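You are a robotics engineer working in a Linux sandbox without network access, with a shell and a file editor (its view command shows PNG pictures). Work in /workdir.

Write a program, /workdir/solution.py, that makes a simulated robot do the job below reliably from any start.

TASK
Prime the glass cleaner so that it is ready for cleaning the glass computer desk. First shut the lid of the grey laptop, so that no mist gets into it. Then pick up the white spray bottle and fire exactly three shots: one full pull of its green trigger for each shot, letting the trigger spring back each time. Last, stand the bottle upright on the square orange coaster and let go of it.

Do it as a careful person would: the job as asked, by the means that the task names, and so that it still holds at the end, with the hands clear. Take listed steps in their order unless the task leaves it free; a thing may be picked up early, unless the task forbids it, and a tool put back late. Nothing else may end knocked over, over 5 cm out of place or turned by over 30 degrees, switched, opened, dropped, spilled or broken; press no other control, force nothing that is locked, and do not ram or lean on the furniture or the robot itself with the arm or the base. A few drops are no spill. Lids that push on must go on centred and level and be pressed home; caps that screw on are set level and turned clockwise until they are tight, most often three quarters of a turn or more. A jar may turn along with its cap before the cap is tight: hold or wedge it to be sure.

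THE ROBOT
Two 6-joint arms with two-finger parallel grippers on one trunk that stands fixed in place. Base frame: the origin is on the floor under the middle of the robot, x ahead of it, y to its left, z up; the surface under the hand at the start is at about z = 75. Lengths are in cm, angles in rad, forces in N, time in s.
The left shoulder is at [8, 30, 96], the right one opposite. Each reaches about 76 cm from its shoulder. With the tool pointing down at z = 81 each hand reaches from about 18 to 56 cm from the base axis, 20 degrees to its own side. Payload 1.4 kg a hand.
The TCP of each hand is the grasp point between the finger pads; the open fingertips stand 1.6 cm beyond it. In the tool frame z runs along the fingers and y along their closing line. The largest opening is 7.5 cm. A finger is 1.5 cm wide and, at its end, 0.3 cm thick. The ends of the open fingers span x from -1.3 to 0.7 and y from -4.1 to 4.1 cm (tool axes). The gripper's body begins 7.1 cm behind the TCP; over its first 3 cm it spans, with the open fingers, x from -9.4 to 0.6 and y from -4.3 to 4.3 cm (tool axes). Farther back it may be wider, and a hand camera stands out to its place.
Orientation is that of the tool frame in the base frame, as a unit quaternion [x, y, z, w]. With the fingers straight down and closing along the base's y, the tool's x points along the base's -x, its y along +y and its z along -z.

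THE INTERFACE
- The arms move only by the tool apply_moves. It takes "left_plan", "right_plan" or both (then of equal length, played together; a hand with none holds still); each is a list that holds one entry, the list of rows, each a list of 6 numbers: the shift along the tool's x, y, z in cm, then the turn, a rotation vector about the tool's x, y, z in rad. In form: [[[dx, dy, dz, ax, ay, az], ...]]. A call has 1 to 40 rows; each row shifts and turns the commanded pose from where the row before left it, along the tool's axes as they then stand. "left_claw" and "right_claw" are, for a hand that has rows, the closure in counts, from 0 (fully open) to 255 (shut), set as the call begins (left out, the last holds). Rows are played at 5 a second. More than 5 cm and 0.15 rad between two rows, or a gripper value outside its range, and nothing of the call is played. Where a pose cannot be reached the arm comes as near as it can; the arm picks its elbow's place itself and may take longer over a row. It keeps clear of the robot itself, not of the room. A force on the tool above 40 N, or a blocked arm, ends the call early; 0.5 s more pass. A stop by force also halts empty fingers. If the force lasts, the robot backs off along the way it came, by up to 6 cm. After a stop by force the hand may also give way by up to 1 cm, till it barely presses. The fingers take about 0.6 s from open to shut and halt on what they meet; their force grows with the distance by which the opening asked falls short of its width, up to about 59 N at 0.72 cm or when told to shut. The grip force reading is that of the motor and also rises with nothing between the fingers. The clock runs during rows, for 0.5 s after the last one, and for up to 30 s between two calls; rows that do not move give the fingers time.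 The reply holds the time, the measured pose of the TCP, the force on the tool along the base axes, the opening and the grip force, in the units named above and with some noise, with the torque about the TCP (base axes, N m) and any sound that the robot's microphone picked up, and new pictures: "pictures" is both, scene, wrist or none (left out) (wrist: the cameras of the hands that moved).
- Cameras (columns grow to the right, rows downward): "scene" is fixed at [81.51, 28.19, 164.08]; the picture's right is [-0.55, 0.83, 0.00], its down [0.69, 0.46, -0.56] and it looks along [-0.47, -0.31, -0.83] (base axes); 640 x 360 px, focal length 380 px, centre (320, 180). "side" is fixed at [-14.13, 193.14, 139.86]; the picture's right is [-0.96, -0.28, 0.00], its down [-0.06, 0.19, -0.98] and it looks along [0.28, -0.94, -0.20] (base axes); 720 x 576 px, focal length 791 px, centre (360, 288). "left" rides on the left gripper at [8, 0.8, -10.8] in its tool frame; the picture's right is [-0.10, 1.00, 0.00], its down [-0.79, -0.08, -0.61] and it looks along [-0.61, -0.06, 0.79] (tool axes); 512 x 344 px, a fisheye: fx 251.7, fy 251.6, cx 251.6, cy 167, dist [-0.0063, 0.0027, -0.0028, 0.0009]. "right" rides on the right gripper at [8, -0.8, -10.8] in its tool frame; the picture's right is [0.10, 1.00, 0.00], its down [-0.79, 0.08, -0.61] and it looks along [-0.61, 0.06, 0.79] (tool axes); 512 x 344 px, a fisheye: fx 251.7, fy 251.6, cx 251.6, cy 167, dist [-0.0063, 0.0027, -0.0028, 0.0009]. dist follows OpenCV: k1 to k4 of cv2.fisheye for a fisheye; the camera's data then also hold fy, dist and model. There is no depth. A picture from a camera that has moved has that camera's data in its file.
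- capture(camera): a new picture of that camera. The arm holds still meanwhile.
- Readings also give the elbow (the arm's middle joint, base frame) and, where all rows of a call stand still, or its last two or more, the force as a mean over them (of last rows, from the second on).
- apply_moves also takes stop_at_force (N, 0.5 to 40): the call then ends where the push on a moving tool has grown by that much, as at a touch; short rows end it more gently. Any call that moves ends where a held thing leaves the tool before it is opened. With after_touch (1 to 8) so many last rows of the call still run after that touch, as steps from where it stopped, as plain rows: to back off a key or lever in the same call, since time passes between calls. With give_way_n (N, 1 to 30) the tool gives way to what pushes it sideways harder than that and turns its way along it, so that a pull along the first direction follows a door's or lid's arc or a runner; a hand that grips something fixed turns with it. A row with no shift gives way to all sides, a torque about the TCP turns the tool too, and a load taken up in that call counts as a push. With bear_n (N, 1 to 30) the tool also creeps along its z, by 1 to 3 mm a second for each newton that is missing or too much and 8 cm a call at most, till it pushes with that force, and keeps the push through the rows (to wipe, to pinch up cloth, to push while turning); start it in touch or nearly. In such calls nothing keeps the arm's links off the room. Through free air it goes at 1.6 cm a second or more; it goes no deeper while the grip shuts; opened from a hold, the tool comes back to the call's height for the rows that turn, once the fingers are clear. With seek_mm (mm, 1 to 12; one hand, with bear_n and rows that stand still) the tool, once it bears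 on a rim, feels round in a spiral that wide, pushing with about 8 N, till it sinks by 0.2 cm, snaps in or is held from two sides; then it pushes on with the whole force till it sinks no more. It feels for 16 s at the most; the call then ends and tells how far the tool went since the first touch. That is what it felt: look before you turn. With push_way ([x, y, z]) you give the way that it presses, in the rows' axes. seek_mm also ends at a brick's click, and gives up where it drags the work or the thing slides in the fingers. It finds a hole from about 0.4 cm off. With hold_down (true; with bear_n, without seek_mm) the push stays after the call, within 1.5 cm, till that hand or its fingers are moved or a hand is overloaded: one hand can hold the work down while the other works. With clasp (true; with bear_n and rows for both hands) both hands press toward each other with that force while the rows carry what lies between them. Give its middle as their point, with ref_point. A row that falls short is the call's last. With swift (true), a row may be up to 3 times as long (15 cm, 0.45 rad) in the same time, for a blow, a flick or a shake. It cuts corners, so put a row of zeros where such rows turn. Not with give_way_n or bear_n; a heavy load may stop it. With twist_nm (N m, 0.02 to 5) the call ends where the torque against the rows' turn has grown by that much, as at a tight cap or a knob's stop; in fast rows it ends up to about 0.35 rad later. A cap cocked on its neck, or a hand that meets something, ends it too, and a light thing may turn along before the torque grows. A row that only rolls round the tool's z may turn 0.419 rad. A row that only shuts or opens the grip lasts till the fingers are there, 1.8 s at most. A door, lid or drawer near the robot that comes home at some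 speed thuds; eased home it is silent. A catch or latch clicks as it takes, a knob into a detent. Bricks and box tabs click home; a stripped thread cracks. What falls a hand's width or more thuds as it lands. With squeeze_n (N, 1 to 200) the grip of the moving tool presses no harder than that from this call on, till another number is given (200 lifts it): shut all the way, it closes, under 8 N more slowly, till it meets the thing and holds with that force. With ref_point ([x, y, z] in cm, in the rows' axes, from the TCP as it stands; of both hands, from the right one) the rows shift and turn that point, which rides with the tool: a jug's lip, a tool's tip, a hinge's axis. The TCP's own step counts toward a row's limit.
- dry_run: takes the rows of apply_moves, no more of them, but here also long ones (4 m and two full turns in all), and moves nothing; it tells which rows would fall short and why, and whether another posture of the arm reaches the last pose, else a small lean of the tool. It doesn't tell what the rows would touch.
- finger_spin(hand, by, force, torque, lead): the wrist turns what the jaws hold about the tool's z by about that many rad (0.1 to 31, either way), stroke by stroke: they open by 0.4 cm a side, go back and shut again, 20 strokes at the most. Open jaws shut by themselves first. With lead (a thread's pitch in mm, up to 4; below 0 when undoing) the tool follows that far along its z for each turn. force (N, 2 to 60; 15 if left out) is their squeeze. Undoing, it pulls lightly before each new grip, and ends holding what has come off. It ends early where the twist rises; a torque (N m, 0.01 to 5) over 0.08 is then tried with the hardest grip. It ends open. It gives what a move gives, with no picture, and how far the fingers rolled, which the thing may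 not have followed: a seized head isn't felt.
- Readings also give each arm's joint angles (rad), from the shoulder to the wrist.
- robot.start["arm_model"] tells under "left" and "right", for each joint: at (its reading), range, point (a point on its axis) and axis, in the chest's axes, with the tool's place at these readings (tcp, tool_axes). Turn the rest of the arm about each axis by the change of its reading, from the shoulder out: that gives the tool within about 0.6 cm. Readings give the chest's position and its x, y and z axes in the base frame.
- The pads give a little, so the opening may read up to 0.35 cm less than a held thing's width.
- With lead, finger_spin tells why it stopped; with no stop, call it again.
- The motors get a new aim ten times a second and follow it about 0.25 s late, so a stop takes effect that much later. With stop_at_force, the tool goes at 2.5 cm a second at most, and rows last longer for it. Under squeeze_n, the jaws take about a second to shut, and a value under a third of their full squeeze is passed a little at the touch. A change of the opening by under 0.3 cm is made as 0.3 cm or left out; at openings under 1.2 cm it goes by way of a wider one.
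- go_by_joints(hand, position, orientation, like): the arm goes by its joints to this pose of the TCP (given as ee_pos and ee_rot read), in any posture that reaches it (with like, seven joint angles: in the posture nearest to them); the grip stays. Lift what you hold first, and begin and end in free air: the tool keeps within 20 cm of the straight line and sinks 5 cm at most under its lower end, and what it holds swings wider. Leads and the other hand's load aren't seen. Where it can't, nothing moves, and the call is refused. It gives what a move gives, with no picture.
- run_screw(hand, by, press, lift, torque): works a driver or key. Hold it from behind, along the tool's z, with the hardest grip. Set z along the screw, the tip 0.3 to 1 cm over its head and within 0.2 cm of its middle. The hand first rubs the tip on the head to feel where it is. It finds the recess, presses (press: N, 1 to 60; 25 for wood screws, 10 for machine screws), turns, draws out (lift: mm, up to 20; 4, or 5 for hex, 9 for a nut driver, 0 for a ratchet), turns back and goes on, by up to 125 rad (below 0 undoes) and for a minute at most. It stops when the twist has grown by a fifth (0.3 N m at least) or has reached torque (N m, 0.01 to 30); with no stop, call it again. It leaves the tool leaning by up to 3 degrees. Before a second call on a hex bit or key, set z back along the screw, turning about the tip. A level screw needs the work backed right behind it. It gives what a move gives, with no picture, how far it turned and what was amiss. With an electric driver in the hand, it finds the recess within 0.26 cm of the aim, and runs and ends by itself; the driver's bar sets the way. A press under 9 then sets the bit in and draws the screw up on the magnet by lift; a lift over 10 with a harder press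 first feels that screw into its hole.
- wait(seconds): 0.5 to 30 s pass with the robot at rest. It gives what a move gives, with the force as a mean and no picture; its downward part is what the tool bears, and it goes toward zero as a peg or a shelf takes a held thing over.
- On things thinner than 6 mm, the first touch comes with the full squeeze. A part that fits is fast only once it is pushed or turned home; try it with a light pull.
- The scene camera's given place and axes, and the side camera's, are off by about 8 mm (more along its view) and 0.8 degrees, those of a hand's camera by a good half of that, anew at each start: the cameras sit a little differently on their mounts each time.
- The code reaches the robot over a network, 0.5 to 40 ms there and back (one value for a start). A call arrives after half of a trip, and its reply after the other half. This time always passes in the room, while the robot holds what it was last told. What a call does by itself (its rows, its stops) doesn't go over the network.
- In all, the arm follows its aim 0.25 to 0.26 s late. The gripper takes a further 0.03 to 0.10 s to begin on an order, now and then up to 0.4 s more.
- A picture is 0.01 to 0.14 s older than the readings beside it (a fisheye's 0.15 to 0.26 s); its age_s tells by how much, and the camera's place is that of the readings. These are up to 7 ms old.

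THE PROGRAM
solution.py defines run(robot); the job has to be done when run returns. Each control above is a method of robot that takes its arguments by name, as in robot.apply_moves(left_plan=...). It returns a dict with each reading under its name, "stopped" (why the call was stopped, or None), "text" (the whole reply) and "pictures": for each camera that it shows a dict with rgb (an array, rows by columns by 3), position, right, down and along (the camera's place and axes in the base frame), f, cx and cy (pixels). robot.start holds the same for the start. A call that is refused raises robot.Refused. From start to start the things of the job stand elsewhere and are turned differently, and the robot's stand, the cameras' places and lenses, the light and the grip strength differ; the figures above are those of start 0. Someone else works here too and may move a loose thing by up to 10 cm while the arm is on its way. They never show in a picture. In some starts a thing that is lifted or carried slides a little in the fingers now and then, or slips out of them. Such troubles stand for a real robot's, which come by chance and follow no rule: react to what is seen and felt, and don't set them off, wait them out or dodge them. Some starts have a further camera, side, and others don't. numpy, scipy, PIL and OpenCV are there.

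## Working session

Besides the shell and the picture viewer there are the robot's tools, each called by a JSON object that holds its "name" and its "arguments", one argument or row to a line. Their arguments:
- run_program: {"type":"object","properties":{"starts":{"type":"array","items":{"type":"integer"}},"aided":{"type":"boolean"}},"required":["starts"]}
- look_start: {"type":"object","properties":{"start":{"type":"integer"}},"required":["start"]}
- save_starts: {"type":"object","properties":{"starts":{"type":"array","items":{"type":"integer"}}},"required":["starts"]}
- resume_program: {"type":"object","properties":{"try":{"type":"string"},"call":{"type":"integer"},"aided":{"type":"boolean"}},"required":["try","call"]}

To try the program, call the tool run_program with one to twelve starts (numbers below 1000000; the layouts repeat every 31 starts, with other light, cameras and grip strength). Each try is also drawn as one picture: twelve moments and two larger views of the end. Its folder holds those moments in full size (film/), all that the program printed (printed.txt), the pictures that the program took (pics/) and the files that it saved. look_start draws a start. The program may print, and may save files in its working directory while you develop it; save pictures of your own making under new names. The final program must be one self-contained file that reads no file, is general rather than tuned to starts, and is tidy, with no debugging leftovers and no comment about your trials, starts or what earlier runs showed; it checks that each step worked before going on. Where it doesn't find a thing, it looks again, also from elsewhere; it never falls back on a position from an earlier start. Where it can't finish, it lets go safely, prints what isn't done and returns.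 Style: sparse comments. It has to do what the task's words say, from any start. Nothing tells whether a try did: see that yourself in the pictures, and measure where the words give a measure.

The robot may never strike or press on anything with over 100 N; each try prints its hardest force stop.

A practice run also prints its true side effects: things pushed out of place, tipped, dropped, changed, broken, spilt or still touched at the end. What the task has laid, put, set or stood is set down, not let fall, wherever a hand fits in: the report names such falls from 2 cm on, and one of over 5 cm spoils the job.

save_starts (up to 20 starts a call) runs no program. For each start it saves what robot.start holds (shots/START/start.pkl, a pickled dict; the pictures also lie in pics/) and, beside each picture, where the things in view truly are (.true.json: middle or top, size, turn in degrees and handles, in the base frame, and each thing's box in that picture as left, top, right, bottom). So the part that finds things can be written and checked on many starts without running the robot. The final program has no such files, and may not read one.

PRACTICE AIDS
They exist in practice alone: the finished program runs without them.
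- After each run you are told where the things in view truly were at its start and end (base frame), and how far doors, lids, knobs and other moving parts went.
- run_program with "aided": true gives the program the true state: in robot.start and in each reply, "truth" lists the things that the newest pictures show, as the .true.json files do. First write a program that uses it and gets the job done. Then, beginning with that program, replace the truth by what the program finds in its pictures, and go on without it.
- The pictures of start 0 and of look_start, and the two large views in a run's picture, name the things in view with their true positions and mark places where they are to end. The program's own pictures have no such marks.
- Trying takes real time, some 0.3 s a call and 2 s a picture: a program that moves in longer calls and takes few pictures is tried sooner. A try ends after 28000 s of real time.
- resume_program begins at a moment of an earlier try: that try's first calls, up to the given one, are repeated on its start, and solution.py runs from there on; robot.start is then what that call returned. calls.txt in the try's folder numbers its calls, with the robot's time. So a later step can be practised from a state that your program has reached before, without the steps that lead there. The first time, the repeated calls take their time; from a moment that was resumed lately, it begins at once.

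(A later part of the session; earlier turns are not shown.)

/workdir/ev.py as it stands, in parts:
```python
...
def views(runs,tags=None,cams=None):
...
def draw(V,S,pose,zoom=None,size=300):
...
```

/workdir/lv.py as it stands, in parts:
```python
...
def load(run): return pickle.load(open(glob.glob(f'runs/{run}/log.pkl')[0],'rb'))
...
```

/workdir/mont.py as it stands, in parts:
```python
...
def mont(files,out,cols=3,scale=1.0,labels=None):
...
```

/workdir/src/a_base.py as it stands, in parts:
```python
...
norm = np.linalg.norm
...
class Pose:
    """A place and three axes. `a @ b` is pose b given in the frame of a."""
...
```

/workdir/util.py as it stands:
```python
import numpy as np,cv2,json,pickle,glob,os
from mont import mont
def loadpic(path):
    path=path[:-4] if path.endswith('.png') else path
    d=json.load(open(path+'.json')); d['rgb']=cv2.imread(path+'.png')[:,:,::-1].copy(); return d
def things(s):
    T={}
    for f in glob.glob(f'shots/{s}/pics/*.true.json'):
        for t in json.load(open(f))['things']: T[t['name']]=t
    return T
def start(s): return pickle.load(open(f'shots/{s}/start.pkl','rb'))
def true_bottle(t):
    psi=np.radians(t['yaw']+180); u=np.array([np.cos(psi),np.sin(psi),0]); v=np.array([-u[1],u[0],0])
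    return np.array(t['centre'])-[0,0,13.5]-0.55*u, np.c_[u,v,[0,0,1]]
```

```bash
cd /workdir && cat src/d_hand.py && cat dev.py
```

```text
# ---------------------------------------------------------------- the hands

class Hand:
    """One arm, steered in joint space so that friction and sag can be made up for."""

    FRICTION = np.array([0.15, 0.4, 0.42, 0.35, 0.3, 0.2]) * DEG
    WEIGHT = 8.0
    STIFFNESS = np.array([80, 80, 80, 15, 15, 15]) * 100.0
    FINGER = [[(0.79, 3.95, 1.6), (0.79, 4.47, -1.37), 14], [(0.79, 4.47, -1.37), (0.79, 5.99, -5.09), 16],
              [(0.79, 5.99, -5.09), (0.79, 6.1, -6.2), 4], [(0.79, 3.66, 1.4), (0.79, 4.09, -6.15), 14],
              [(-0.34, 3.79, 1.65), (-1.66, 3.81, 0.4), 6], [(-1.66, 3.81, 0.4), (-3.16, 3.91, -1.3), 6],
              [(-3.16, 3.91, -1.3), (-4.46, 3.97, -3.0), 6]]

    def __init__(self, robot, side):
        self.robot, self.side, self.other = robot, side, None
        self.sign = 1 if side == "left" else -1
        self.arm = Arm(robot.start, side)
        self.read(robot.start)
        self.meant = self.aim = self.q
        self.trim, self.droop, self.way, self.load = np.zeros(6), np.zeros(6), np.zeros(6), 0.0
        self.mount, self.finger_views = np.zeros(6), []
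        self.ways_out, self.clicks = [], 0
        if side in robot.start["pictures"]:
            self.calibrate(View(robot.start["pictures"][side]))

    def read(self, reply):
        self.q = np.array(reply[self.side + "_joint angles"])[Arm.JOINTS]
        self.pose, self.gap = self.arm.pose(self.q), reply[self.side + "_finger_gap"]

    def listen(self, reply):
        self.clicks += any("click" in line for line in reply["text"].splitlines() if line.startswith("heard"))
        return reply

    def offset(self, q, load):
        """How far the motors must aim beyond q with this share of the bottle's weight."""
        tool, points, axes = self.arm.chain(q)
        sag = self.WEIGHT * np.cross(axes, tool.p - points)[:, 2] / self.STIFFNESS
        return self.trim + self.FRICTION * self.way + load * (sag + self.droop)

    def play(self, rows, claw=None, **options):
        if claw is not None:
            options[self.side + "_claw"] = claw
        reply = self.listen(self.robot.apply_moves(**{self.side + "_plan": [rows]}, **options))
        short = "out of reach" in reply["text"]
        for hand in (self, self.other):
            hand.read(reply)
            if reply["stopped"] or short and hand is self:
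                hand.load *= hand.gap > 1
                hand.way, hand.meant = np.zeros(6), hand.q
                hand.aim = hand.q + hand.offset(hand.q, hand.load)
        if reply["stopped"] or short:
            raise Trouble(f"the {self.side} arm stopped early ({reply['stopped'] or 'out of reach'})")

    def follow(self, path, speed=15.0, load=None, free=True):
        """Run along a joint path that starts at self.meant. Free moves teach the arm's offsets; moves into touch do not."""
        path, first = np.array(path), self.load
        load = first if load is None else load
        poses = [self.arm.pose(q) for q in path]
        lengths = np.cumsum([0] + [a.span(b) + 1e-6 for a, b in zip(poses, poses[1:])])
        count = int(2.5 * np.pi * (lengths[-1] + 3 * abs(load - first)) / speed) + 1
        rows, tool = [], self.arm.pose(self.aim)
        for i in range(1, count + 1):
            f = (1 - np.cos(np.pi * i / count)) / 2
            q = np.array([np.interp(f * lengths[-1], lengths, column) for column in path.T])
            self.way = np.where(abs(q - self.meant) > 0.05 * DEG, np.sign(q - self.meant), self.way)
            self.meant, self.load = q, first + f * (load - first)
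            self.aim = np.clip(q + self.offset(q, self.load), self.arm.low + 0.005, self.arm.high - 0.005)
            ahead = self.arm.pose(self.aim)
            rows.append([float(x) for x in (*tool.into(ahead.p), *rotvec(tool.axes.T @ ahead.axes))])
            tool = ahead
            if i == count or len(rows) == 39:
                self.play(rows + [[0.0] * 6])
                rows = []
        if free:
            if self.load > 0.5:
                self.droop = self.droop + self.meant - self.q
            else:
                self.trim = self.trim + self.meant - self.q
            self.meant = self.q

    def move(self, *goals, within=None, **options):
        """Straight lines through the poses; `within` asks for the last to be met that closely."""
        path, whole = self.arm.route(self.meant, goals)
        if not whole:
            raise Trouble(f"the {self.side} arm cannot reach {goals[-1].p.round()}")
        self.follow(path, **options)
        for _ in range(4):
            if within is None or self.pose.span(goals[-1], 10) < within:
                break
            self.follow([self.meant, path[-1]], speed=5)

    def swing(self, *choices):
        """A long move through free air to the first pose in reach, straight if the joints allow it."""
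        for goal in choices:
            end = self.arm.solve(goal)
            if end is not None:
                path, whole = self.arm.route(self.meant, [goal])
                return self.follow(path if whole else np.linspace(self.meant, end, 16))
        raise Trouble(f"the {self.side} arm cannot reach {choices[0].p.round()}")

    def withdraw(self):
        """Leave the work by the first of the noted ways that is in reach, or by the last as far as it goes."""
        if self.ways_out:
            routes = [self.arm.route(self.meant, way) for way in self.ways_out]
            self.follow(next((path for path, whole in routes if whole), routes[-1][0]), speed=9, load=0.0)
        self.ways_out = []

    def fingers(self, closure, seconds=1.0, **options):
        self.play([[0.0] * 6] * round(5 * seconds), claw=closure, **options)

    def calibrate(self, view):
        """Find how the camera truly sits on the hand, from the edges of the open fingers."""
        self.finger_views.append(view.ridges)
        ridges = np.mean(self.finger_views, axis=0)
        view = view.seen_from(self.pose.inverse() @ view.eye)
        points, along = np.array([[side * (a + (i + 0.5) / n * np.subtract(b, a)), side * np.subtract(b, a)]
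                                  for side in np.array([[1, 1, 1], [1, -1, 1]])
                                  for a, b, n in self.FINGER for i in range(n)]).transpose(1, 0, 2)
        way = ridge_index(view.across(points, along)[1][:, ::-1] * [-1, 1])
        coarse, fine = (np.array([blur(m, sigma) for m in ridges]) for sigma in (1.5, 0.6))
        shifts = np.array(list(itertools.product(np.arange(-1.32, 1.33, 0.12), repeat=3)))
        px = np.clip(np.round(view.project(points - shifts[:, None])), 0, view.size - 1).astype(int)
        score = coarse[way, px[..., 1], px[..., 0]].mean(1) - 0.01 * (shifts ** 2).sum(1)
        x = np.r_[shifts[score.argmax()], 0, 0, 0]

        def worth(x):
            px = view.seen_from(view.eye.turned(x[3:] / 100, view.eye.p).moved(x[:3])).project(points)
            match = map_coordinates(fine, [way, px[:, 1], px[:, 0]], order=1).mean()
            return match - 0.01 * x[:3] @ x[:3] - 0.008 * x[3:] @ x[3:]

        self.mount = polish(worth, x, [0.06] * 3 + [0.4] * 3) / [1, 1, 1, 100, 100, 100]

    def look(self, calibrate=False):
        view = View(self.listen(self.robot.capture(camera=self.side))["pictures"][self.side])
        if calibrate and self.gap > 7.2 and len(self.finger_views) < 6:
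            self.calibrate(view)
        shift, turn = self.mount.reshape(2, 3) @ self.pose.axes.T
        return view.seen_from(view.eye.turned(turn, view.eye.p).moved(shift))




# ---- dev harness
import pickle
_run = run
LOG = []
class Tap:
    def __init__(s, robot):
        s.r = robot; s.start = robot.start; s.Refused = robot.Refused; s.last = robot.start; s.n = 0; s.seen = {t['name']: t for t in robot.start.get('truth', [])}
    def __getattr__(s, k):
        f = getattr(s.r, k)
        def g(**kw):
            r = f(**kw); s.n += 1
            if 'clock' in r: s.last = r
            if 'truth' in r: s.seen.update({t['name']: t for t in r['truth']})
            extra = [l for l in r['text'].split('\n') if l.startswith(('heard',))]
            if extra and extra != ['heard: click'] or r.get('stopped') or 'reach' in r['text']: print('   #', s.n, extra, r.get('stopped'), [l for l in r['text'].split('\n') if 'reach' in l])
            LOG.append(dict(n=s.n, call=k, kw={a: b for a, b in kw.items() if 'plan' not in a}, tag=TAG[0], state={h.side: dict(aim=h.aim, meant=h.meant, load=h.load, way=h.way, mount=h.mount, trim=h.trim, droop=h.droop) for h in HANDS}, reply={a: b for a, b in r.items() if a != 'text' or k != 'capture'}))
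            return r
        return g
TAG = ['']
HANDS = []
_init = Hand.__init__
def _spy(self, *a):
    _init(self, *a); HANDS.append(self)
Hand.__init__ = _spy
NOTES = []
def note(*a):
    NOTES.append((len(LOG), a))
def run(robot):
    global TAP
    TAP = Tap(robot)
    try:
        _run(TAP)
    except Exception:
        import traceback; print(traceback.format_exc()[-700:])
    pickle.dump(dict(log=LOG, notes=NOTES, start=robot.start), open('log.pkl', 'wb'))
```

```bash
cd /workdir && cat src/e_job.py
```

```text
# ---------------------------------------------------------------- the job

def head_grasp(pitch, from_front=False):
    """The tool's pose on the bottle's head, in the bottle's frame."""
    return aimed([0.3, 0, 25.0], np.pi, pitch) if from_front else aimed([-0.3, 0, 25.0], 0, pitch)


def trigger_pinch(hand):
    """The pose of the tool that spans trigger and neck, in the bottle's frame."""
    return aimed([1.7, 0.5 * hand.sign, 19.4], -hand.sign * np.pi / 2, 0)


def stand_off(tool, distance):
    return tool.moved(distance * (0.2 * UP - unit(tool.axes[:, 2] * [1, 1, 0])))


def orbit(hand, tool):
    """The way to a grasp: from above on the arm's own side, round the bottle, to just before the head."""
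    off = wrap(bearing(tool.axes[:, 2]) - bearing(tool.p - hand.arm.points[0]))
    detour = np.clip(off, -35 * DEG, 35 * DEG) - off
    return [stand_off(tool, 10).turned(detour * f * UP, tool.p).moved(6 * f * UP) for f in (1, 2 / 3, 1 / 3, 0)]


def ways_from_head(hand, tool):
    low = orbit(hand, tool)[::-1]
    return [[tool.moved(5 * UP), low[-1]], low]


def upright(bottle, z=None):
    """The same bottle without its lean, the collar staying in place."""
    foot = bottle.out(Bottle.COLLAR) - Bottle.COLLAR
    return standing(foot[0], foot[1], bottle.yaw, foot[2] if z is None else z)


def apart(a, b):
    return norm((a.p - b.p)[:2])


class Job:
    SHOTS = 3
    HOVER, CARRY, SPRAY = 2.0, 3.0, 4.0
    PITCHES = np.array([40, 30]) * DEG

    def __init__(self, robot):
        self.robot = robot
        self.hands = left, right = Hand(robot, "left"), Hand(robot, "right")
        left.other, right.other = right, left
        self.bottle_shape, self.laptop_shape = Bottle(), Laptop()
        self.laptop = self.bottle = self.coaster = None
        self.holder = self.grasp = self.floor = None
        self.awake = self.lid_shut = self.placed = False

    @property
    def shots(self):
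        """The trigger clicks once at the end of each full pull."""
        return sum(hand.clicks for hand in self.hands) if self.lid_shut else 0

    @property
    def lane(self):
        """The x of the free strip of desk in front of the laptop."""
        return self.laptop.p[0] - 24

    # ---- looking

    def rest(self, hand):
        hand.swing(aimed([30, 40 * hand.sign, 109], 5 * DEG * hand.sign, 50 * DEG))

    def wake(self):
        for hand in self.hands:
            hand.move(hand.pose.moved([0, 7 * hand.sign, 0]), speed=10)
            self.rest(hand)
            hand.look(calibrate=True)
        self.awake = True

    def fixed_views(self, camera):
        if camera in self.robot.start["pictures"]:
            yield View(self.robot.capture(camera=camera)["pictures"][camera])

    def hand_views(self, hands, stations):
        for (y, heading, pitch), hand in itertools.product(stations, hands):
            if norm(hand.other.pose.p[1]) < 30:
                self.rest(hand.other)
            hand.swing(aimed([31, y * hand.sign, 109], -heading * DEG * hand.sign, pitch * DEG))
            yield hand.look(calibrate=True)

    def desk_views(self):
        yield from self.fixed_views("scene")
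        yield from self.hand_views(self.hands, [(22, 30, 57)])
        yield from self.fixed_views("side")
        yield from self.hand_views(self.hands, [(32, 25, 52), (12, 50, 60), (24, 0, 60)])
        for hand in self.hands:
            self.rest(hand)
        yield from self.fixed_views("scene")

    def find(self, what, finder, views, sure, likely):
        """Look from one place after another till a fit is sure; else take the best if it is likely."""
        best = (0.0,)
        for view in views:
            best = max(best, finder(view), key=lambda hit: hit[0])
            note("find", what, best[0])
            if best[0] >= sure:
                break
        if best[0] < likely:
            raise Trouble(f"I cannot find the {what}")
        return best[1:]

    def find_bottle(self):
        bottle, = self.find("bottle standing on the desk", self.bottle_shape.find, self.desk_views(), 0.52, 0.42)
        self.bottle = upright(bottle, DESK)

    def find_coaster(self):
        shape = Coaster(self.bottle_shape, self.bottle)
        self.coaster, = self.find("coaster", shape.find, self.desk_views(), 0.7, 0.45)

    def sight(self, hand, expected, span, turns=(0,), calibrate=False):
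        """The bottle as this hand's camera sees it, near where it is expected."""
        for ranges in ((1,), (0.85, 1, 1.18)):
            quality, bottle = self.bottle_shape.track(hand.look(calibrate), expected, span, turns, ranges)
            note("sight", hand.side, quality, bottle.p, bottle.axes, expected.p, expected.axes)
            if quality > 0.3:
                return bottle
        raise Trouble("the bottle is not where it was")

    # ---- the lid

    def shut_lid(self):
        stations = [(22, 25, 50), (16, 5, 42), (30, 20, 42)]
        views = itertools.chain(*(self.hand_views([hand], stations) for hand in self.hands))
        self.laptop, angle = self.find("open laptop", self.laptop_shape.find, views, 0.5, 0.35)
        self.laptop = standing(*self.laptop.p[:2], np.clip(self.laptop.yaw / 2, -0.3, 0.3), Laptop.DECK)
        hand = self.hands[int(self.laptop.p[1] < 0)]
        if norm(hand.other.pose.p[1]) < 30:
            self.rest(hand.other)
        for radius in (18.5, 15.5):
            if self.push_lid(hand, angle, radius):
                view = next(self.hand_views([hand], stations))
                if self.laptop_shape.refine(view, self.laptop, angle)[0] < 0.3:
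                    self.lid_shut = True
                    hand.clicks = hand.other.clicks = 0
                    return self.rest(hand)
        raise Trouble("the lid did not shut")

    def push_lid(self, hand, angle, radius):
        """Ease the lid down with the shut fingers; tells whether they came to rest at the height of a shut lid."""
        hinge = self.laptop @ Pose(Laptop.HINGE + [0, 9 * hand.sign, 0], np.eye(3))

        def on_lid(a):
            return hinge @ aimed(rot([0, a, 0]) @ [-radius, 0, 2], 0, np.interp(a / DEG, [0, 60], [58, 22]) * DEG)

        edge = rot([0, angle, 0]) @ [-23, 0, 0]
        before = hinge @ aimed([edge[0] - 14, 0, 28], 0, 30 * DEG)
        hand.fingers(255, 0.4, squeeze_n=20)
        hand.swing(before)
        hand.ways_out = [[before]]
        hand.move(hinge @ aimed(edge + [22 - radius, 0, 5], 0, 18 * DEG))
        hand.move(*map(on_lid, np.linspace(angle - 5 * DEG, 15 * DEG, 5)), speed=7, free=False)
        hand.move(*map(on_lid, np.array([5, -3, -10]) * DEG), speed=0.9, free=False)
        height = hinge.into(hand.pose.p)[2]
        note("lid", hinge.into(hand.pose.p))
        hand.move(on_lid(14 * DEG), speed=4, free=False)
        hand.withdraw()
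        hand.fingers(0, 0.6)
        return 0.6 < height < 3.6

    # ---- holding the bottle

    def room(self, hand, bottle, grasp):
        tool = bottle @ grasp
        way = orbit(hand, tool)
        return hand.arm.slack(way[0], way[-1], tool, tool.moved(self.CARRY * UP))

    def best_grasp(self, bottle):
        options = [(min(0.4, self.room(hand, bottle, head_grasp(pitch))), hand, head_grasp(pitch))
                   for hand in self.hands[::-1] for pitch in self.PITCHES]
        return max(options, key=lambda option: option[0])

    def plan_turn(self):
        """A grasp from the front, and a place where the bottle can then be taken from behind."""
        best, plan = 0.0, None
        for hand, pitch in itertools.product(self.hands, self.PITCHES):
            grasp = head_grasp(pitch, from_front=True)
            first = min(0.35, self.room(hand, self.bottle, grasp))
            for y, yaw in itertools.product((-10, -4, -16, 2, 8, 14), range(70, 115, 5)):
                place = standing(self.lane, y, hand.sign * yaw * DEG)
                room = min(first, self.room(hand, place, grasp)) if first > best and apart(place, self.coaster) > 13 else 0
                if room > best:
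                    room = min(room, self.best_grasp(place)[0])
                if room > best:
                    best, plan = room, (hand, grasp, place)
        if plan is None:
            raise Trouble("neither hand can reach the bottle's head")
        note("turn", best, plan[0].side, plan[2].p, plan[2].yaw)
        return plan

    def take_bottle(self):
        """Pick the bottle up from behind its head, having turned it round first if it points at the robot."""
        for _ in range(3):
            self.find_bottle()
            self.find_coaster()
            room, hand, grasp = self.best_grasp(self.bottle)
            if room > 0.12:
                return self.pick_up(hand, grasp)
            hand, grasp, place = self.plan_turn()
            self.pick_up(hand, grasp)
            self.carry(place, self.HOVER)
            self.set_down()
        raise Trouble("the bottle will not turn within reach")

    def pick_up(self, hand, grasp):
        if norm(hand.other.pose.p[1]) < 30:
            self.rest(hand.other)
        hand.swing(orbit(hand, self.bottle @ grasp)[0])
        bottle = self.sight(hand, self.bottle, 6, (0, -20, 20), calibrate=True)
        hand.ways_out = ways_from_head(hand, bottle @ grasp)
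        hand.move(*orbit(hand, bottle @ grasp)[1:], speed=10)
        for distance in (4, 0, 0, 0, None):
            bottle, before = self.sight(hand, bottle, 4, (0, -12, 12)), bottle
            if distance is None or apart(upright(bottle), upright(before)) > 3:
                raise Trouble("the bottle was moved")
            goal = stand_off(bottle @ grasp, distance)
            if distance == 0 and hand.pose.span(goal, 5) < 0.55:
                break
            hand.move(goal, within=0.25, speed=8)
        hand.ways_out = ways_from_head(hand, hand.pose)
        hand.fingers(255, 1.4, squeeze_n=200)
        if not 1.7 < hand.gap < 3.0:
            raise Trouble("the fingers did not close on the bottle's head")
        self.bottle = upright(self.sight(hand, bottle, 2))
        self.holder, self.floor, self.grasp = hand, self.bottle.p[2], self.bottle.inverse() @ hand.pose
        hand.droop = np.zeros(6)
        hand.move(self.tool_at(self.bottle, 0.5), load=1.0, speed=4, free=False)
        hand.move(self.tool_at(self.bottle, self.CARRY), within=0.4, speed=4)
        self.check_hold()

    def tool_at(self, place, height):
        return standing(place.p[0], place.p[1], place.yaw, self.floor + height) @ self.grasp

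    def check_hold(self):
        """Make sure that the bottle is still in the hand, and allow for how far it has slid."""
        hand = self.holder
        if hand.gap < 1.5:
            raise Trouble("the bottle slipped out of the hand")
        seen = self.sight(hand, hand.pose @ self.grasp.inverse(), 3)
        collar = hand.pose.into(seen.out(Bottle.COLLAR))
        note("slid", self.grasp.out(collar) - Bottle.COLLAR)
        self.grasp = Pose(Bottle.COLLAR - self.grasp.axes @ collar, self.grasp.axes)
        self.bottle = upright(hand.pose @ self.grasp.inverse())

    def carry(self, place, height):
        route, here = [], self.bottle
        for f in (1 / 4, 1 / 2, 3 / 4) if apart(here, place) > 4 else ():
            x, y, _ = here.p + f * (place.p - here.p)
            route.append(self.tool_at(standing(min(x, self.lane + 1), y, here.yaw + f * wrap(place.yaw - here.yaw)), self.CARRY))
        self.holder.move(*route, self.tool_at(place, height), speed=8, within=0.35)
        self.check_hold()

    def set_down(self, height=0.0):
        """Lower the bottle till the hand stops sinking, hand its weight over, let go and leave."""
        hand = self.holder
        hand.move(self.tool_at(self.bottle, height - 0.2), speed=2.5, free=False)
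        for _ in range(4):
            hand.move(self.tool_at(self.bottle, height - 0.2), load=0.0, speed=2.5, free=False)
            short = hand.pose.p[2] - hand.arm.pose(hand.meant).p[2]
            note("down", short)
            if short > -0.4:
                break
            height += short
        self.let_go(hand)

    def let_go(self, hand):
        hand.ways_out, self.holder = ways_from_head(hand, hand.pose), None
        hand.fingers(0)
        hand.withdraw()
        self.rest(hand)

    # ---- spraying

    def plan_spray(self):
        holder, helper = self.holder, self.holder.other

        def worth(place):
            pinch = place.moved(self.SPRAY * UP) @ trigger_pinch(helper)
            room = min(0.3, helper.arm.slack(pinch, pinch.back(13)), holder.arm.slack(self.tool_at(place, self.SPRAY)))
            return room - 0.04 * (apart(place, self.coaster) < 12) - 0.001 * apart(place, self.bottle)

        return max((standing(self.lane, y, -holder.sign * yaw * DEG)
                    for y in range(-20, 21, 4) for yaw in range(10, 61, 10)), key=worth)

    def spray(self):
        self.carry(self.plan_spray(), self.SPRAY)
        hand = self.holder.other
        pinch, bottle = trigger_pinch(hand), self.bottle
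        hand.swing(*((bottle @ pinch).back(distance).moved(UP) for distance in (13, 11, 9)))
        hand.ways_out = [[(bottle @ pinch).back(13)]]
        for distance in (8, 4, 4, 4, 4):
            bottle = self.sight(hand, bottle, 4, calibrate=distance > 4)
            goal = (bottle @ pinch).back(distance)
            if distance == 4 and hand.pose.span(goal, 6) < 0.3:
                break
            hand.move(goal, within=0.15, speed=7)
        hand.ways_out = [[(bottle @ pinch).back(13)]]
        hand.move(bottle @ pinch, within=0.3, speed=4)
        for _ in range(self.SHOTS + 4):
            if self.shots >= self.SHOTS:
                return hand.withdraw()
            bottle = self.sight(hand, bottle, 2)
            off = pinch.into(bottle.into(hand.pose.p))
            note("pinch", off)
            if (abs(off) > [0.65, 0.9, 0.7]).any():
                hand.move(bottle @ pinch, within=0.3, speed=3)
            else:
                self.fire(hand)
        raise Trouble("the fingers do not settle round the trigger")

    def fire(self, hand):
        before = self.shots
        hand.fingers(255, 1.6, squeeze_n=30)
        note("gap", hand.gap)
        hand.fingers(0, 1.4)
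        if self.shots == before:
            raise Trouble("the trigger did not click")
        if self.holder.gap < 1.5:
            raise Trouble("the bottle slipped out of the hand")

    # ---- placing

    def coaster_views(self, hand):
        yield from self.fixed_views("scene")
        for heading in np.array([55, 35, 70]) * -hand.sign * DEG:
            over = aimed([*self.coaster.p[:2], 104], heading, 52 * DEG)
            station = over.moved(-26 * rot(heading * UP)[:, 0])
            if hand.arm.slack(station) > 0.1:
                hand.swing(station)
                yield hand.look()
        self.rest(hand)
        yield from self.fixed_views("side")

    def miss(self, hand, height):
        """The bottle and the level way from its foot to the coaster's middle, both from one picture."""
        def measure(view):
            quality, bottle = self.bottle_shape.track(view, self.bottle, 5, (0, -12, 12))
            other, coaster = Coaster(self.bottle_shape, bottle).find(view)
            if coaster is None:
                return (0.0,)
            ray = unit(bottle.p - view.eye.p)
            foot = bottle.p + ray * (coaster.p[2] + height - bottle.p[2]) * ray[2] / (ray[2] ** 2 + 0.1)
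            note("miss", quality, other, (coaster.p - foot) * [1, 1, 0], bottle.tilt / DEG)
            return min(quality / 0.5, other / 0.6), bottle, (coaster.p - foot) * [1, 1, 0]

        return self.find("bottle and the coaster together", measure, self.coaster_views(hand), 1.0, 0.7)

    def place(self):
        holder, helper = self.holder, self.holder.other
        self.rest(helper)
        for attempt in range(6):
            _, way = self.miss(helper, self.bottle.p[2] - self.floor - Coaster.THICKNESS)
            if attempt > 0 and norm(way) < 0.5 + 0.15 * attempt:
                break
            self.coaster = place = self.bottle.moved(way)
            if norm(way) > 3:
                self.rest(helper)
                places = [standing(*place.p[:2], -holder.sign * yaw * DEG) for yaw in range(0, 91, 10)]
                place = max(places, key=lambda place: self.room(holder, place, self.grasp))
            self.carry(place, self.HOVER)
        self.set_down(Coaster.THICKNESS)
        self.bottle = upright(self.bottle, DESK + Coaster.THICKNESS)
        bottle, way = self.miss(helper, 0.0)
        self.rest(helper)
        if norm(way) > 2.0 or bottle.tilt > 8 * DEG:
            raise Trouble("the bottle does not stand in the middle of the coaster")
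        self.placed = True

    # ---- the whole

    def recover(self):
        """Get back to free hands, with the bottle standing."""
        for hand in self.hands:
            if hand is not self.holder and hand.ways_out:
                hand.fingers(0)
                hand.withdraw()
                self.rest(hand)
        if self.holder is not None:
            if self.holder.gap > 1.5:
                self.bottle = upright(self.holder.pose @ self.grasp.inverse())
                self.set_down()
            else:
                self.let_go(self.holder)

    def work(self):
        if not self.awake:
            self.wake()
        if not self.lid_shut:
            TAG[0] = "lid"
            self.shut_lid()
        TAG[0] = "take"
        self.take_bottle()
        if self.shots < self.SHOTS:
            TAG[0] = "spray"
            self.spray()
        TAG[0] = "place"
        self.place()

    def left_to_do(self):
        steps = {"the laptop's lid is not shut": self.lid_shut,
                 f"{self.shots} of {self.SHOTS} shots are fired": self.shots == self.SHOTS,
                 "the bottle is not on the coaster": self.placed}
        return [step for step, done in steps.items() if not done]


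def run(robot):
    job = Job(robot)

    def attempt(step):
        try:
            step()
        except (Trouble, robot.Refused) as trouble:
            print(f"Setback: {trouble}.")
            return False
        return True

    for _ in range(7):
        if attempt(job.work):
            break
        any(attempt(job.recover) for _ in range(3))
    undone = job.left_to_do()
    print(f"Not done: {'; '.join(undone)}." if undone else "Done.")
```

```bash
cd /workdir && cat lv.py tv.py ev.py && ls runs | tail -12 && cat runs/010_start1/printed.txt && sed -n 90,110p runs/010_start1/calls.txt | cut -c1-250
```

```text
from util import *
import sys
def load(run): return pickle.load(open(glob.glob(f'runs/{run}/log.pkl')[0],'rb'))
def pics(L):
    return [(e['n'],c,p) for e in L['log'] for c,p in e['reply'].get('pictures',{}).items()]
def upright(c,p):
    im=p['rgb'][:,:,::-1]
    return np.ascontiguousarray(im[::-1,::-1] if c in('left','right') else im)
if __name__=='__main__':
    L=load(sys.argv[1]);P=pics(L)
    sel=eval(sys.argv[2]) if len(sys.argv)>2 else None
    print([(i,n,c) for i,(n,c,p) in enumerate(P)])
    if sel is not None:P=[P[i] for i in sel]
    mont([upright(c,p) for n,c,p in P],'v/a.png',int(sys.argv[3]) if len(sys.argv)>3 else 3,float(sys.argv[4]) if len(sys.argv)>4 else 1,[f'{n}{c}' for n,c,p in P])
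from lv import *
ims=[];lab=[]
for run in sys.argv[1].split(','):
    L=load(run)
    for e in L['log']:
        for c,p in e['reply'].get('pictures',{}).items():
            if e['tag'] in sys.argv[2].split(',') and c in sys.argv[3].split(','):
                ims.append(upright(c,p));lab.append(f"{run[9:]} {e['n']} {e['tag']} {c}")
mont(ims,'v/a.png',int(sys.argv[4]),float(sys.argv[5]),lab);print(len(ims))
from lv import *
import time
exec(open('src/a_base.py').read());exec(open('src/b_shapes.py').read())
np.set_printoptions(suppress=True,linewidth=170,precision=2)
B=Bottle()
def tb(t): 
    return standing(*t['centre'][:2],(t['yaw']+180)*DEG,t['centre'][2]-13.5)@Pose([-.3,0,0],np.eye(3))
def views(runs,tags=None,cams=None):
    "yield run,n,tag,cam,View,truth dict"
    for f in sorted(sum([glob.glob(f'runs/{r}/log.pkl') for r in runs],[])):
        L=pickle.load(open(f,'rb'));run=f.split('/')[1];s=int(run.split('start')[1])
        A={h:Arm(L['start'],h) for h in('left','right')};last=L['start'];T=things(s%31)
        for i,e in enumerate(L['log']):
            r=e['reply']
            if 'clock' in r:last=r
            T={**T,**{t['name']:t for t in r.get('truth',[])}}
            for c,p in r.get('pictures',{}).items():
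                if (tags and e['tag'] not in tags) or (cams and c not in cams):continue
                V=View(p)
                if c in A:
                    P=A[c].pose(np.array(last[c+'_joint angles'])[Arm.JOINTS]);sh,tu=L['log'][-1]['state'][c]['mount'].reshape(2,3)@P.axes.T
                    V=V.seen_from(V.eye.turned(tu,V.eye.p).moved(sh));V.tool=P
                V.fresh={t['name'] for t in r.get('truth',[])}
                yield run,e['n'],e['tag'],c,V,T
def draw(V,S,pose,zoom=None,size=300):
    im=np.ascontiguousarray(V.colour[:,:,::-1].astype(np.uint8));k=1;off=np.zeros(2)
    if zoom and pose is not None:
        c=V.project(pose.out(S.PIVOT*0.7));k=size/2/(zoom*S.scale(V,pose));off=size/2-k*c
        im=cv2.warpAffine(im,np.array([[k,0,off[0]],[0,k,off[1]]]),(size,size),flags=cv2.INTER_CUBIC)
    if pose is not None:
        P,_,K,_=S.outline(V,pose,0.4)
        for x,i in zip(V.project(P)*k+off,K): cv2.circle(im,tuple(np.round(x).astype(int).tolist()),1,[(255,0,0),(0,0,255),(0,255,255)][i-1],-1)
    return np.ascontiguousarray(im[::-1,::-1]) if V.dist is not None else im
def old_views():
    for s in(2,16,17,27):
        L=pickle.load(open(f'runs/006_start{s}/log.pkl','rb'))
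        for h in('left','right'):
            yield f'006_start{s}',0,'survey',h,View([e for e in L['log'] if e['h']==h and e['pic'] is not None][1]['pic']),things(s)
def level(V,pose): return pose.turned(np.cross(pose.axes[:,2],UP),V.eye.p)
006_start27
007_start3
008_start3
009_start0
009_start13
009_start9
010_start1
010_start14
010_start23
010_start4
010_start5
010_start9
   # 14 ['heard: thud'] None []
   # 99 [] stopped in row 8 (right hand): the arm was blocked; the commanded pose is now the measured one []
Setback: the right arm stopped early (stopped in row 8 (right hand): the arm was blocked; the commanded pose is now the measured one).
Done.
90 183.3 s apply_moves
91 186.4 s apply_moves
92 192.8 s apply_moves
93 192.8 s capture
94 194.8 s apply_moves
95 201.8 s apply_moves
96 202.9 s apply_moves
97 203.0 s capture
98 203.1 s capture
99 206.7 s apply_moves
100 208.3 s apply_moves
101 211.0 s apply_moves
102 213.0 s apply_moves
103 216.8 s apply_moves
104 222.3 s apply_moves
105 222.4 s capture
106 223.6 s capture
107 230.4 s apply_moves
108 230.4 s capture
109 233.8 s apply_moves
110 233.8 s capture
```

```bash
cd /workdir && cat > notes.py <<'EOF'
import sys, glob, pickle, numpy as np
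np.set_printoptions(precision=2, suppress=True, linewidth=200)
kinds = sys.argv[2].split(',') if len(sys.argv)>2 else None
for d in sorted(glob.glob('runs/'+sys.argv[1]+'*')):
    try: L = pickle.load(open(d+'/log.pkl','rb'))
    except Exception as e: print(d,e); continue
    print('==',d, len(L['log']), 'clock', [e['reply'].get('clock') for e in L['log'] if 'clock' in e['reply']][-1])
    out=[]
    for i,a in L['notes']:
        if kinds and a[0] not in kinds: continue
        if a[0]=='sight':
            out.append(f"{i}:s{a[1][0]}{a[2]:.2f}/{np.linalg.norm((a[3]+22*a[4][:,2])-(a[5]+22*a[6][:,2])):.1f}")
        else:
            out.append(f"{i}:"+a[0]+' '+' '.join(f'{x:.2f}' if isinstance(x,(float,np.floating)) else str(x)[:28] for x in a[1:]))
    print(' | '.join(out))
    print('clicks', [(e['n'], e['kw'].get('left_claw', e['kw'].get('right_claw'))) for e in L['log'] if 'click' in e['reply'].get('text','')])
EOF
python notes.py 010
```

```text
== runs/010_start1 136 clock 271.9
8:find open laptop 0.75 | 14:lid [-17.68  -0.14   1.21] | 21:find bottle standing on the desk 0.84 | 22:find coaster 0.97 | 22:turn 0.35 left [ 37.97 -10.    75.  ] 1.40 | 24:sl0.57/1.5 | 26:sl0.43/0.3 | 29:sl0.48/0.5 | 31:sl0.52/0.4 | 33:sl0.51/0.1 | 37:sl0.52/0.1 | 37:slid [-0.06  0.01  0.03] | 40:sl0.41/0.1 | 40:slid [0.09 0.07 0.03] | 42:down 0.71 | 46:find bottle standing on the desk 0.81 | 47:find coaster 0.97 | 49:sr0.68/1.1 | 51:sr0.64/0.8 | 53:sr0.65/0.7 | 56:sr0.65/0.3 | 58:sr0.64/0.2 | 61:sr0.64/0.0 | 61:slid [0.   0.04 0.01] | 65:sr0.58/0.4 | 65:slid [ 0.33 -0.15 -0.05] | 67:sl0.34/3.4 | 69:sl0.42/0.8 | 74:sl0.44/0.5 | 80:sl0.43/0.2 | 82:sl0.39/0.4 | 82:pinch [-0.38  0.2   0.34] | 83:gap 5.12 | 85:sl0.38/0.2 | 85:pinch [-0.11  0.04  0.41] | 86:gap 5.12 | 88:sl0.39/0.1 | 88:pinch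 [-0.03 -0.07  0.5 ] | 89:gap 5.12 | 93:miss 0.73 0.95 [ 0.55 28.34 -0.  ] 2.59 | 93:find bottle and the coaster toget 1.46 | 97:sr0.63/0.3 | 97:slid [-0.28  0.1   0.03] | 98:miss 0.80 0.96 [-0.13 -0.57 -0.  ] 1.68 | 98:find bottle and the coaster toget 1.60 | 101:down 0.91 | 105:find bottle standing on the desk 0.87 | 106:find coaster 0.95 | 108:sr0.76/2.1 | 110:sr0.67/0.2 | 114:sr0.70/0.1 | 117:sr0.68/0.3 | 119:sr0.69/0.0 | 122:sr0.69/0.1 | 122:slid [ 0.03  0.05 -0.12] | 124:miss 0.80 0.97 [ 0.1  -0.66 -0.  ] 1.56 | 124:find bottle and the coaster toget 1.59 | 128:sr0.70/0.0 | 128:slid [-0.03  0.01  0.  ] | 129:miss 0.83 0.96 [-0.01 -0.43 -0.  ] 0.91 | 129:find bottle and the coaster toget 1.60 | 131:down -0.19 | 135:miss 0.88 0.94 [ 0.34  0.02 -0.  ] 0.66 | 135:find bottle and the coaster toget 1.56
clicks [(83, 255), (86, 255), (89, 255)]
== runs/010_start14 73 clock 152.7
8:find open laptop 0.71 | 14:lid [-17.74  -0.34   1.58] | 21:find bottle standing on the desk 0.85 | 22:find coaster 0.97 | 24:sr0.43/2.1 | 26:sr0.55/0.6 | 29:sr0.55/0.7 | 31:sr0.50/0.5 | 33:sr0.51/0.1 | 37:sr0.51/0.2 | 37:slid [ 0.09  0.01 -0.15] | 39:sr0.50/0.2 | 39:slid [-0.04 -0.06 -0.23] | 41:sl0.43/0.7 | 43:sl0.44/0.4 | 45:sl0.41/0.3 | 48:sl0.39/0.3 | 51:sl0.33/0.2 | 51:pinch [0.02 0.2  0.17] | 52:gap 4.93 | 54:sl0.35/0.0 | 54:pinch [0.15 0.17 0.21] | 55:gap 4.91 | 57:sl0.35/0.1 | 57:pinch [0.21 0.19 0.14] | 58:gap 4.88 | 62:miss 0.80 0.95 [ 4.16  8.07 -0.  ] 0.34 | 62:find bottle and the coaster toget 1.58 | 65:sr0.54/0.2 | 65:slid [-0.13  0.05  0.06] | 66:miss 0.81 0.94 [ 0.34  0.47 -0.  ] 0.66 | 66:find bottle and the coaster toget 1.57 | 68:down 0.21 | 72:miss 0.85 0.92 [-0.25  0.46  0.  ] 0.05 | 72:find bottle and the coaster toget 1.53
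clicks [(52, 255), (55, 255), (58, 255)]
== runs/010_start23 78 clock 177.4
8:find open laptop 0.48 | 10:find open laptop 0.48 | 12:find open laptop 0.52 | 18:lid [-17.79  -0.19   1.74] | 25:find bottle standing on the desk 0.84 | 26:find coaster 0.96 | 28:sr0.68/0.7 | 30:sr0.60/0.6 | 32:sr0.56/0.3 | 34:sr0.51/0.2 | 36:sr0.52/0.3 | 40:sr0.51/0.4 | 40:slid [-0.32 -0.05  0.16] | 43:sr0.54/0.3 | 43:slid [ 0.26 -0.03 -0.17] | 45:sl0.33/0.9 | 51:sl0.40/0.6 | 54:sl0.40/0.1 | 56:sl0.36/0.5 | 56:pinch [-0.15 -0.02  0.5 ] | 57:gap 5.06 | 59:sl0.37/0.1 | 59:pinch [-0.02 -0.06  0.56] | 60:gap 5.10 | 62:sl0.36/0.2 | 62:pinch [ 0.06 -0.29  0.63] | 63:gap 5.06 | 67:miss 0.74 0.96 [ 0.41 31.13 -0.  ] 0.92 | 67:find bottle and the coaster toget 1.47 | 70:sr0.64/0.1 | 70:slid [-0.02  0.04  0.05] | 71:miss 0.76 0.89 [ 0.28 -0.25 -0.  ] 0.92 | 71:find bottle and the coaster toget 1.49 | 73:down 0.73 | 77:miss 0.80 0.86 [-0.05 -0.12  0.  ] 0.27 | 77:find bottle and the coaster toget 1.44
clicks [(57, 255), (60, 255), (63, 255)]
== runs/010_start4 158 clock 310.8
8:find open laptop 0.51 | 14:lid [-17.37  -0.27   2.52] | 21:find bottle standing on the desk 0.81 | 22:find coaster 0.96 | 22:turn 0.32 right [ 36.87 -16.    75.  ] -1.92 | 24:sr0.29/3.6 | 25:sr0.34/3.6 | 27:sr0.46/0.6 | 29:sr0.45/0.5 | 32:sr0.34/0.2 | 34:sr0.38/0.4 | 38:sr0.41/0.4 | 38:slid [-0.36 -0.05 -0.12] | 42:sr0.42/0.1 | 42:slid [ 0.02 -0.08  0.02] | 44:down -0.03 | 48:find bottle standing on the desk 0.56 | 49:find coaster 0.96 | 51:sl0.25/0.8 | 52:sl0.20/4.1 | 53:find bottle standing on the desk 0.43 | 55:find bottle standing on the desk 0.58 | 56:find coaster 0.96 | 58:sl0.42/2.1 | 60:sl0.44/0.8 | 63:sl0.44/0.7 | 67:sl0.39/0.3 | 69:sl0.48/0.1 | 74:sl0.40/0.0 | 74:slid [-0.01 -0.01 -0.02] | 78:sl0.49/0.1 | 78:slid [-0.03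 -0.05  0.01] | 80:sr0.43/1.4 | 84:sr0.42/0.4 | 87:sr0.41/0.2 | 91:sr0.30/0.2 | 91:pinch [ 0.04 -0.18 -0.18] | 92:gap 4.62 | 94:sr0.28/0.3 | 95:sr0.28/0.3 | 100:down 0.58 | 104:find bottle standing on the desk 0.83 | 105:find coaster 0.86 | 107:sl0.34/2.5 | 109:sl0.47/0.5 | 112:sl0.44/0.4 | 115:sl0.46/0.5 | 118:sl0.41/0.1 | 120:sl0.46/0.2 | 124:sl0.41/0.1 | 124:slid [ 0.07 -0.04  0.  ] | 126:sl0.39/0.1 | 126:slid [ 0.04  0.02 -0.08] | 128:sr0.46/1.8 | 134:sr0.45/0.3 | 137:sr0.47/0.2 | 139:sr0.31/0.1 | 139:pinch [ 0.23 -0.02  0.05] | 140:gap 4.69 | 142:sr0.30/0.2 | 142:pinch [ 0.46 -0.    0.04] | 143:gap 4.16 | 147:miss 0.74 0.94 [ -0.02 -12.22  -0.  ] 1.11 | 147:find bottle and the coaster toget 1.48 | 150:sl0.53/0.7 | 150:slid [-0.57  0.07  0.3 ] | 151:miss 0.77 0.95 [ 0.3  -0.28 -0.  ] 2.38 | 151:find bottle and the coaster toget 1.55 | 153:down 0.45 | 157:miss 0.85 0.87 [0.19 0.51 0.  ] 1.09 | 157:find bottle and the coaster toget 1.45
clicks [(92, 255), (140, 255), (143, 255)]
== runs/010_start5 190 clock 316.8
8:find open laptop 0.69 | 14:lid [-17.91  -0.21   1.4 ] | 21:find bottle standing on the desk 0.65 | 22:find coaster 0.97 | 24:sr0.41/1.8 | 26:sr0.48/0.2 | 29:sr0.50/0.3 | 32:sr0.48/0.4 | 34:sr0.49/0.4 | 38:sr0.54/0.4 | 38:slid [ 0.35  0.02 -0.16] | 40:sr0.47/0.4 | 40:slid [-0.36  0.07  0.17] | 42:sl0.33/2.2 | 45:sl0.41/0.7 | 48:sl0.33/0.6 | 54:sl0.34/0.2 | 57:sl0.30/0.2 | 58:sl0.30/0.2 | 58:pinch [0.06 0.02 0.26] | 59:gap 4.99 | 61:sl0.29/0.1 | 62:sl0.30/0.1 | 67:down 0.13 | 71:find bottle standing on the desk 0.60 | 72:find coaster 0.97 | 74:sr0.40/1.0 | 76:sr0.52/0.9 | 79:sr0.51/0.6 | 82:sr0.48/0.5 | 87:sr0.50/0.4 | 89:sr0.54/0.1 | 93:sr0.50/0.5 | 93:slid [-0.45 -0.04  0.15] | 95:sr0.52/0.0 | 95:slid [-0.03 -0.01 -0.  ] | 97:sl0.34/2.3 | 100:sl0.39/0.7 | 102:sl0.34/0.6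 | 105:sl0.36/0.3 | 109:sl0.35/0.1 | 111:sl0.28/0.2 | 112:sl0.29/0.2 | 117:down 0.27 | 121:find bottle standing on the desk 0.61 | 122:find coaster 0.97 | 124:sr0.44/1.0 | 126:sr0.51/0.9 | 130:sr0.51/0.7 | 132:sr0.49/0.7 | 134:sr0.50/0.4 | 136:sr0.55/0.2 | 140:sr0.51/0.5 | 140:slid [-0.5  -0.09  0.13] | 142:sr0.56/0.6 | 142:slid [ 0.53  0.1  -0.2 ] | 144:sl0.32/2.0 | 148:sl0.40/0.7 | 150:sl0.34/0.6 | 156:sl0.34/0.1 | 162:sl0.35/0.2 | 166:sl0.30/0.1 | 167:sl0.31/0.0 | 167:pinch [0.22 0.05 0.13] | 168:gap 4.85 | 170:sl0.30/0.1 | 171:sl0.30/0.1 | 171:pinch [0.18 0.09 0.19] | 172:gap 4.87 | 176:miss 0.57 0.97 [ 0.16 25.53 -0.  ] 0.37 | 176:find bottle and the coaster toget 1.14 | 179:sr0.65/0.6 | 179:slid [-0.61 -0.04  0.22] | 180:miss 0.72 0.95 [ 0.    0.78 -0.  ] 0.48 | 180:find bottle and the coaster toget 1.43 | 182:sr0.66/0.2 | 182:slid [ 0.15 -0.03  0.05] | 183:miss 0.67 0.94 [ 0.18  0.33 -0.  ] 0.61 | 183:find bottle and the coaster toget 1.34 | 185:down 0.73 | 189:miss 0.77 0.90 [-0.38 -0.37  0.  ] 0.48 | 189:find bottle and the coaster toget 1.50
clicks [(59, 255), (168, 255), (172, 255)]
== runs/010_start9 72 clock 162.6
8:find open laptop 0.75 | 14:lid [-17.58  -0.08   2.3 ] | 21:find bottle standing on the desk 0.85 | 22:find coaster 0.98 | 24:sl0.37/0.7 | 26:sl0.43/0.2 | 28:sl0.44/1.6 | 30:sl0.46/0.7 | 33:sl0.42/0.3 | 35:sl0.43/0.2 | 38:sl0.43/0.0 | 38:slid [ 0.03 -0.01  0.03] | 42:sl0.52/0.8 | 42:slid [ 0.12 -0.01 -0.77] | 44:sr0.49/1.2 | 46:sr0.47/0.4 | 48:sr0.44/0.0 | 50:sr0.35/0.1 | 50:pinch [ 0.03 -0.13  0.03] | 51:gap 4.85 | 53:sr0.33/0.3 | 53:pinch [ 0.29 -0.04 -0.02] | 54:gap 4.80 | 56:sr0.33/0.1 | 56:pinch [ 0.35  0.04 -0.09] | 57:gap 4.80 | 61:miss 0.86 0.96 [ 0.32 -0.72 -0.  ] 2.20 | 61:find bottle and the coaster toget 1.61 | 64:sl0.53/0.1 | 64:slid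 [ 0.01  0.04 -0.05] | 65:miss 0.83 0.95 [ 0.12 -0.13 -0.  ] 2.29 | 65:find bottle and the coaster toget 1.59 | 67:down 0.09 | 71:miss 0.92 0.93 [0.02 0.34 0.  ] 0.62 | 71:find bottle and the coaster toget 1.56
clicks [(51, 255), (54, 255), (57, 255)]
```

```bash
cd /workdir && cat > t20.py <<'EOF'
from ev import *
ims=[];lab=[]
for run,ns in (('010_start4',(24,51,52,87,94,142)),('010_start5',(42,54,61,111,170)),('010_start14',(51,))):
    L=load(run);N={i:a for i,a in L['notes'] if a[0]=='sight'}
    for r,n,tag,c,V,T in views([run]):
        if n in ns:
            a=N[n];ims.append(draw(V,B,Pose(a[3],a[4])));lab.append(f'{run[9:]} {n} {a[2]:.2f}')
mont(ims,'v/a.png',3,1.0,lab)
L=load('010_start1')
for e in L['log'][94:104]:
    r=e['reply']
    if 'clock' in r: print(e['n'],e['kw'],r['right_ee_pos'],r['right_ft_force'],r['right_joint angles'],r['left_ee_pos'],r['stopped'],np.round(e['state']['right']['meant'],3))
print(L['log'][98]['reply']['text'])
print(L['start']['arm_model']['right']['range'])
EOF
python t20.py
```

```text
95 {} [38.68, 15.71, 103.39] [-3.6, -4.7, -9.9] [0.895, 0.414, 0.0, 1.436, 0.251, 1.332, -0.201] [29.98, 40.01, 109.03] None [ 0.89  0.42  1.44  0.26  1.31 -0.2 ]
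96 {} [38.59, 15.79, 103.05] [-0.9, -0.1, -5.6] [0.892, 0.421, 0.0, 1.438, 0.251, 1.311, -0.204] [29.98, 40.01, 109.02] None [ 0.89  0.42  1.44  0.26  1.31 -0.2 ]
99 {} [38.65, 16.03, 101.93] [-0.8, -1.3, -0.1] [0.892, 0.426, 0.0, 1.485, 0.185, 1.307, -0.202] [29.96, 40.02, 109.01] stopped in row 8 (right hand): the arm was blocked; the commanded pose is now the measured one [ 0.89  0.43  1.5   0.19  1.31 -0.2 ]
100 {} [38.63, 16.05, 101.81] [-1.7, -3.1, 3.2] [0.892, 0.422, 0.0, 1.499, 0.166, 1.307, -0.197] [29.96, 40.02, 109.01] None [ 0.89  0.45  1.49  0.18  1.31 -0.2 ]
101 {} [38.4, 15.8, 101.52] [-1.7, -1.2, 7.9] [0.892, 0.408, 0.0, 1.532, 0.145, 1.307, -0.188] [29.96, 40.02, 109.01] None [ 0.89  0.45  1.49  0.18  1.31 -0.2 ]
102 {'right_claw': 0} [36.59, 13.22, 94.92] [-1.7, -2.2, 0.3] [0.892, 0.456, 0.0, 1.58, 0.274, 1.319, -0.192] [29.96, 40.02, 109.01] None [ 0.89  0.45  1.49  0.18  1.31 -0.2 ]
103 {} [33.93, 5.27, 105.39] [2.2, 4.0, 1.9] [0.812, 0.117, 0.0, 1.609, 0.581, 1.269, -0.225] [29.96, 40.02, 109.01] None [ 0.81  0.04  1.67  0.39  1.23 -0.23]
104 {} [31.23, -40.68, 115.73] [-1.0, 1.2, -3.5] [-0.36, -0.38, 0.0, 1.567, 1.14, 1.539, -0.382] [29.96, 40.02, 109.01] None [-0.51 -0.41  1.8   1.09  1.3  -0.33]
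clock: 206.7
left_ee_pos: [29.96, 40.02, 109.01]
left_ee_rot: [-0.041, 0.938, 0.017, 0.342]
left_ft_force: [-1.3, 0.3, -0.8]
left_moment: [0.01, -0.02, 0.0]
left_finger_gap: 7.49
left_grip_force: 0.0
left_joint angles: [-0.511, -0.41, 0.0, 1.805, 1.091, 1.306, -0.333]
left_elbow: [-1.39, 25.81, 120.2]
right_ee_pos: [38.65, 16.03, 101.93]
right_ee_rot: [-0.503, 0.7, 0.274, 0.427]
right_ft_force: [-0.8, -1.3, -0.1]
right_moment: [0.05, 0.08, 0.01]
right_finger_gap: 2.4
right_grip_force: 53.1
right_joint angles: [0.892, 0.426, 0.0, 1.485, 0.185, 1.307, -0.202]
right_elbow: [14.13, -20.02, 120.01]
right joints allow a turn about the tool's z of: [2.269, -1.745]
chest position: [0.01, -0.01, 96.0]
chest axes: [[1.0, 0.0, 0.0], [0.0, 1.0, 0.0], [0.0, 0.0, 1.0]]
stops so far: 1
stopped in row 8 (right hand): the arm was blocked; the commanded pose is now the measured one
[[-2.58309, 3.01942], [-1.53589, 2.05949], [0.0, 0.0], [0.03491, 3.05433], [-1.53589, 1.53589], [0.03491, 3.10669], [-2.05949, 2.05949]]
```

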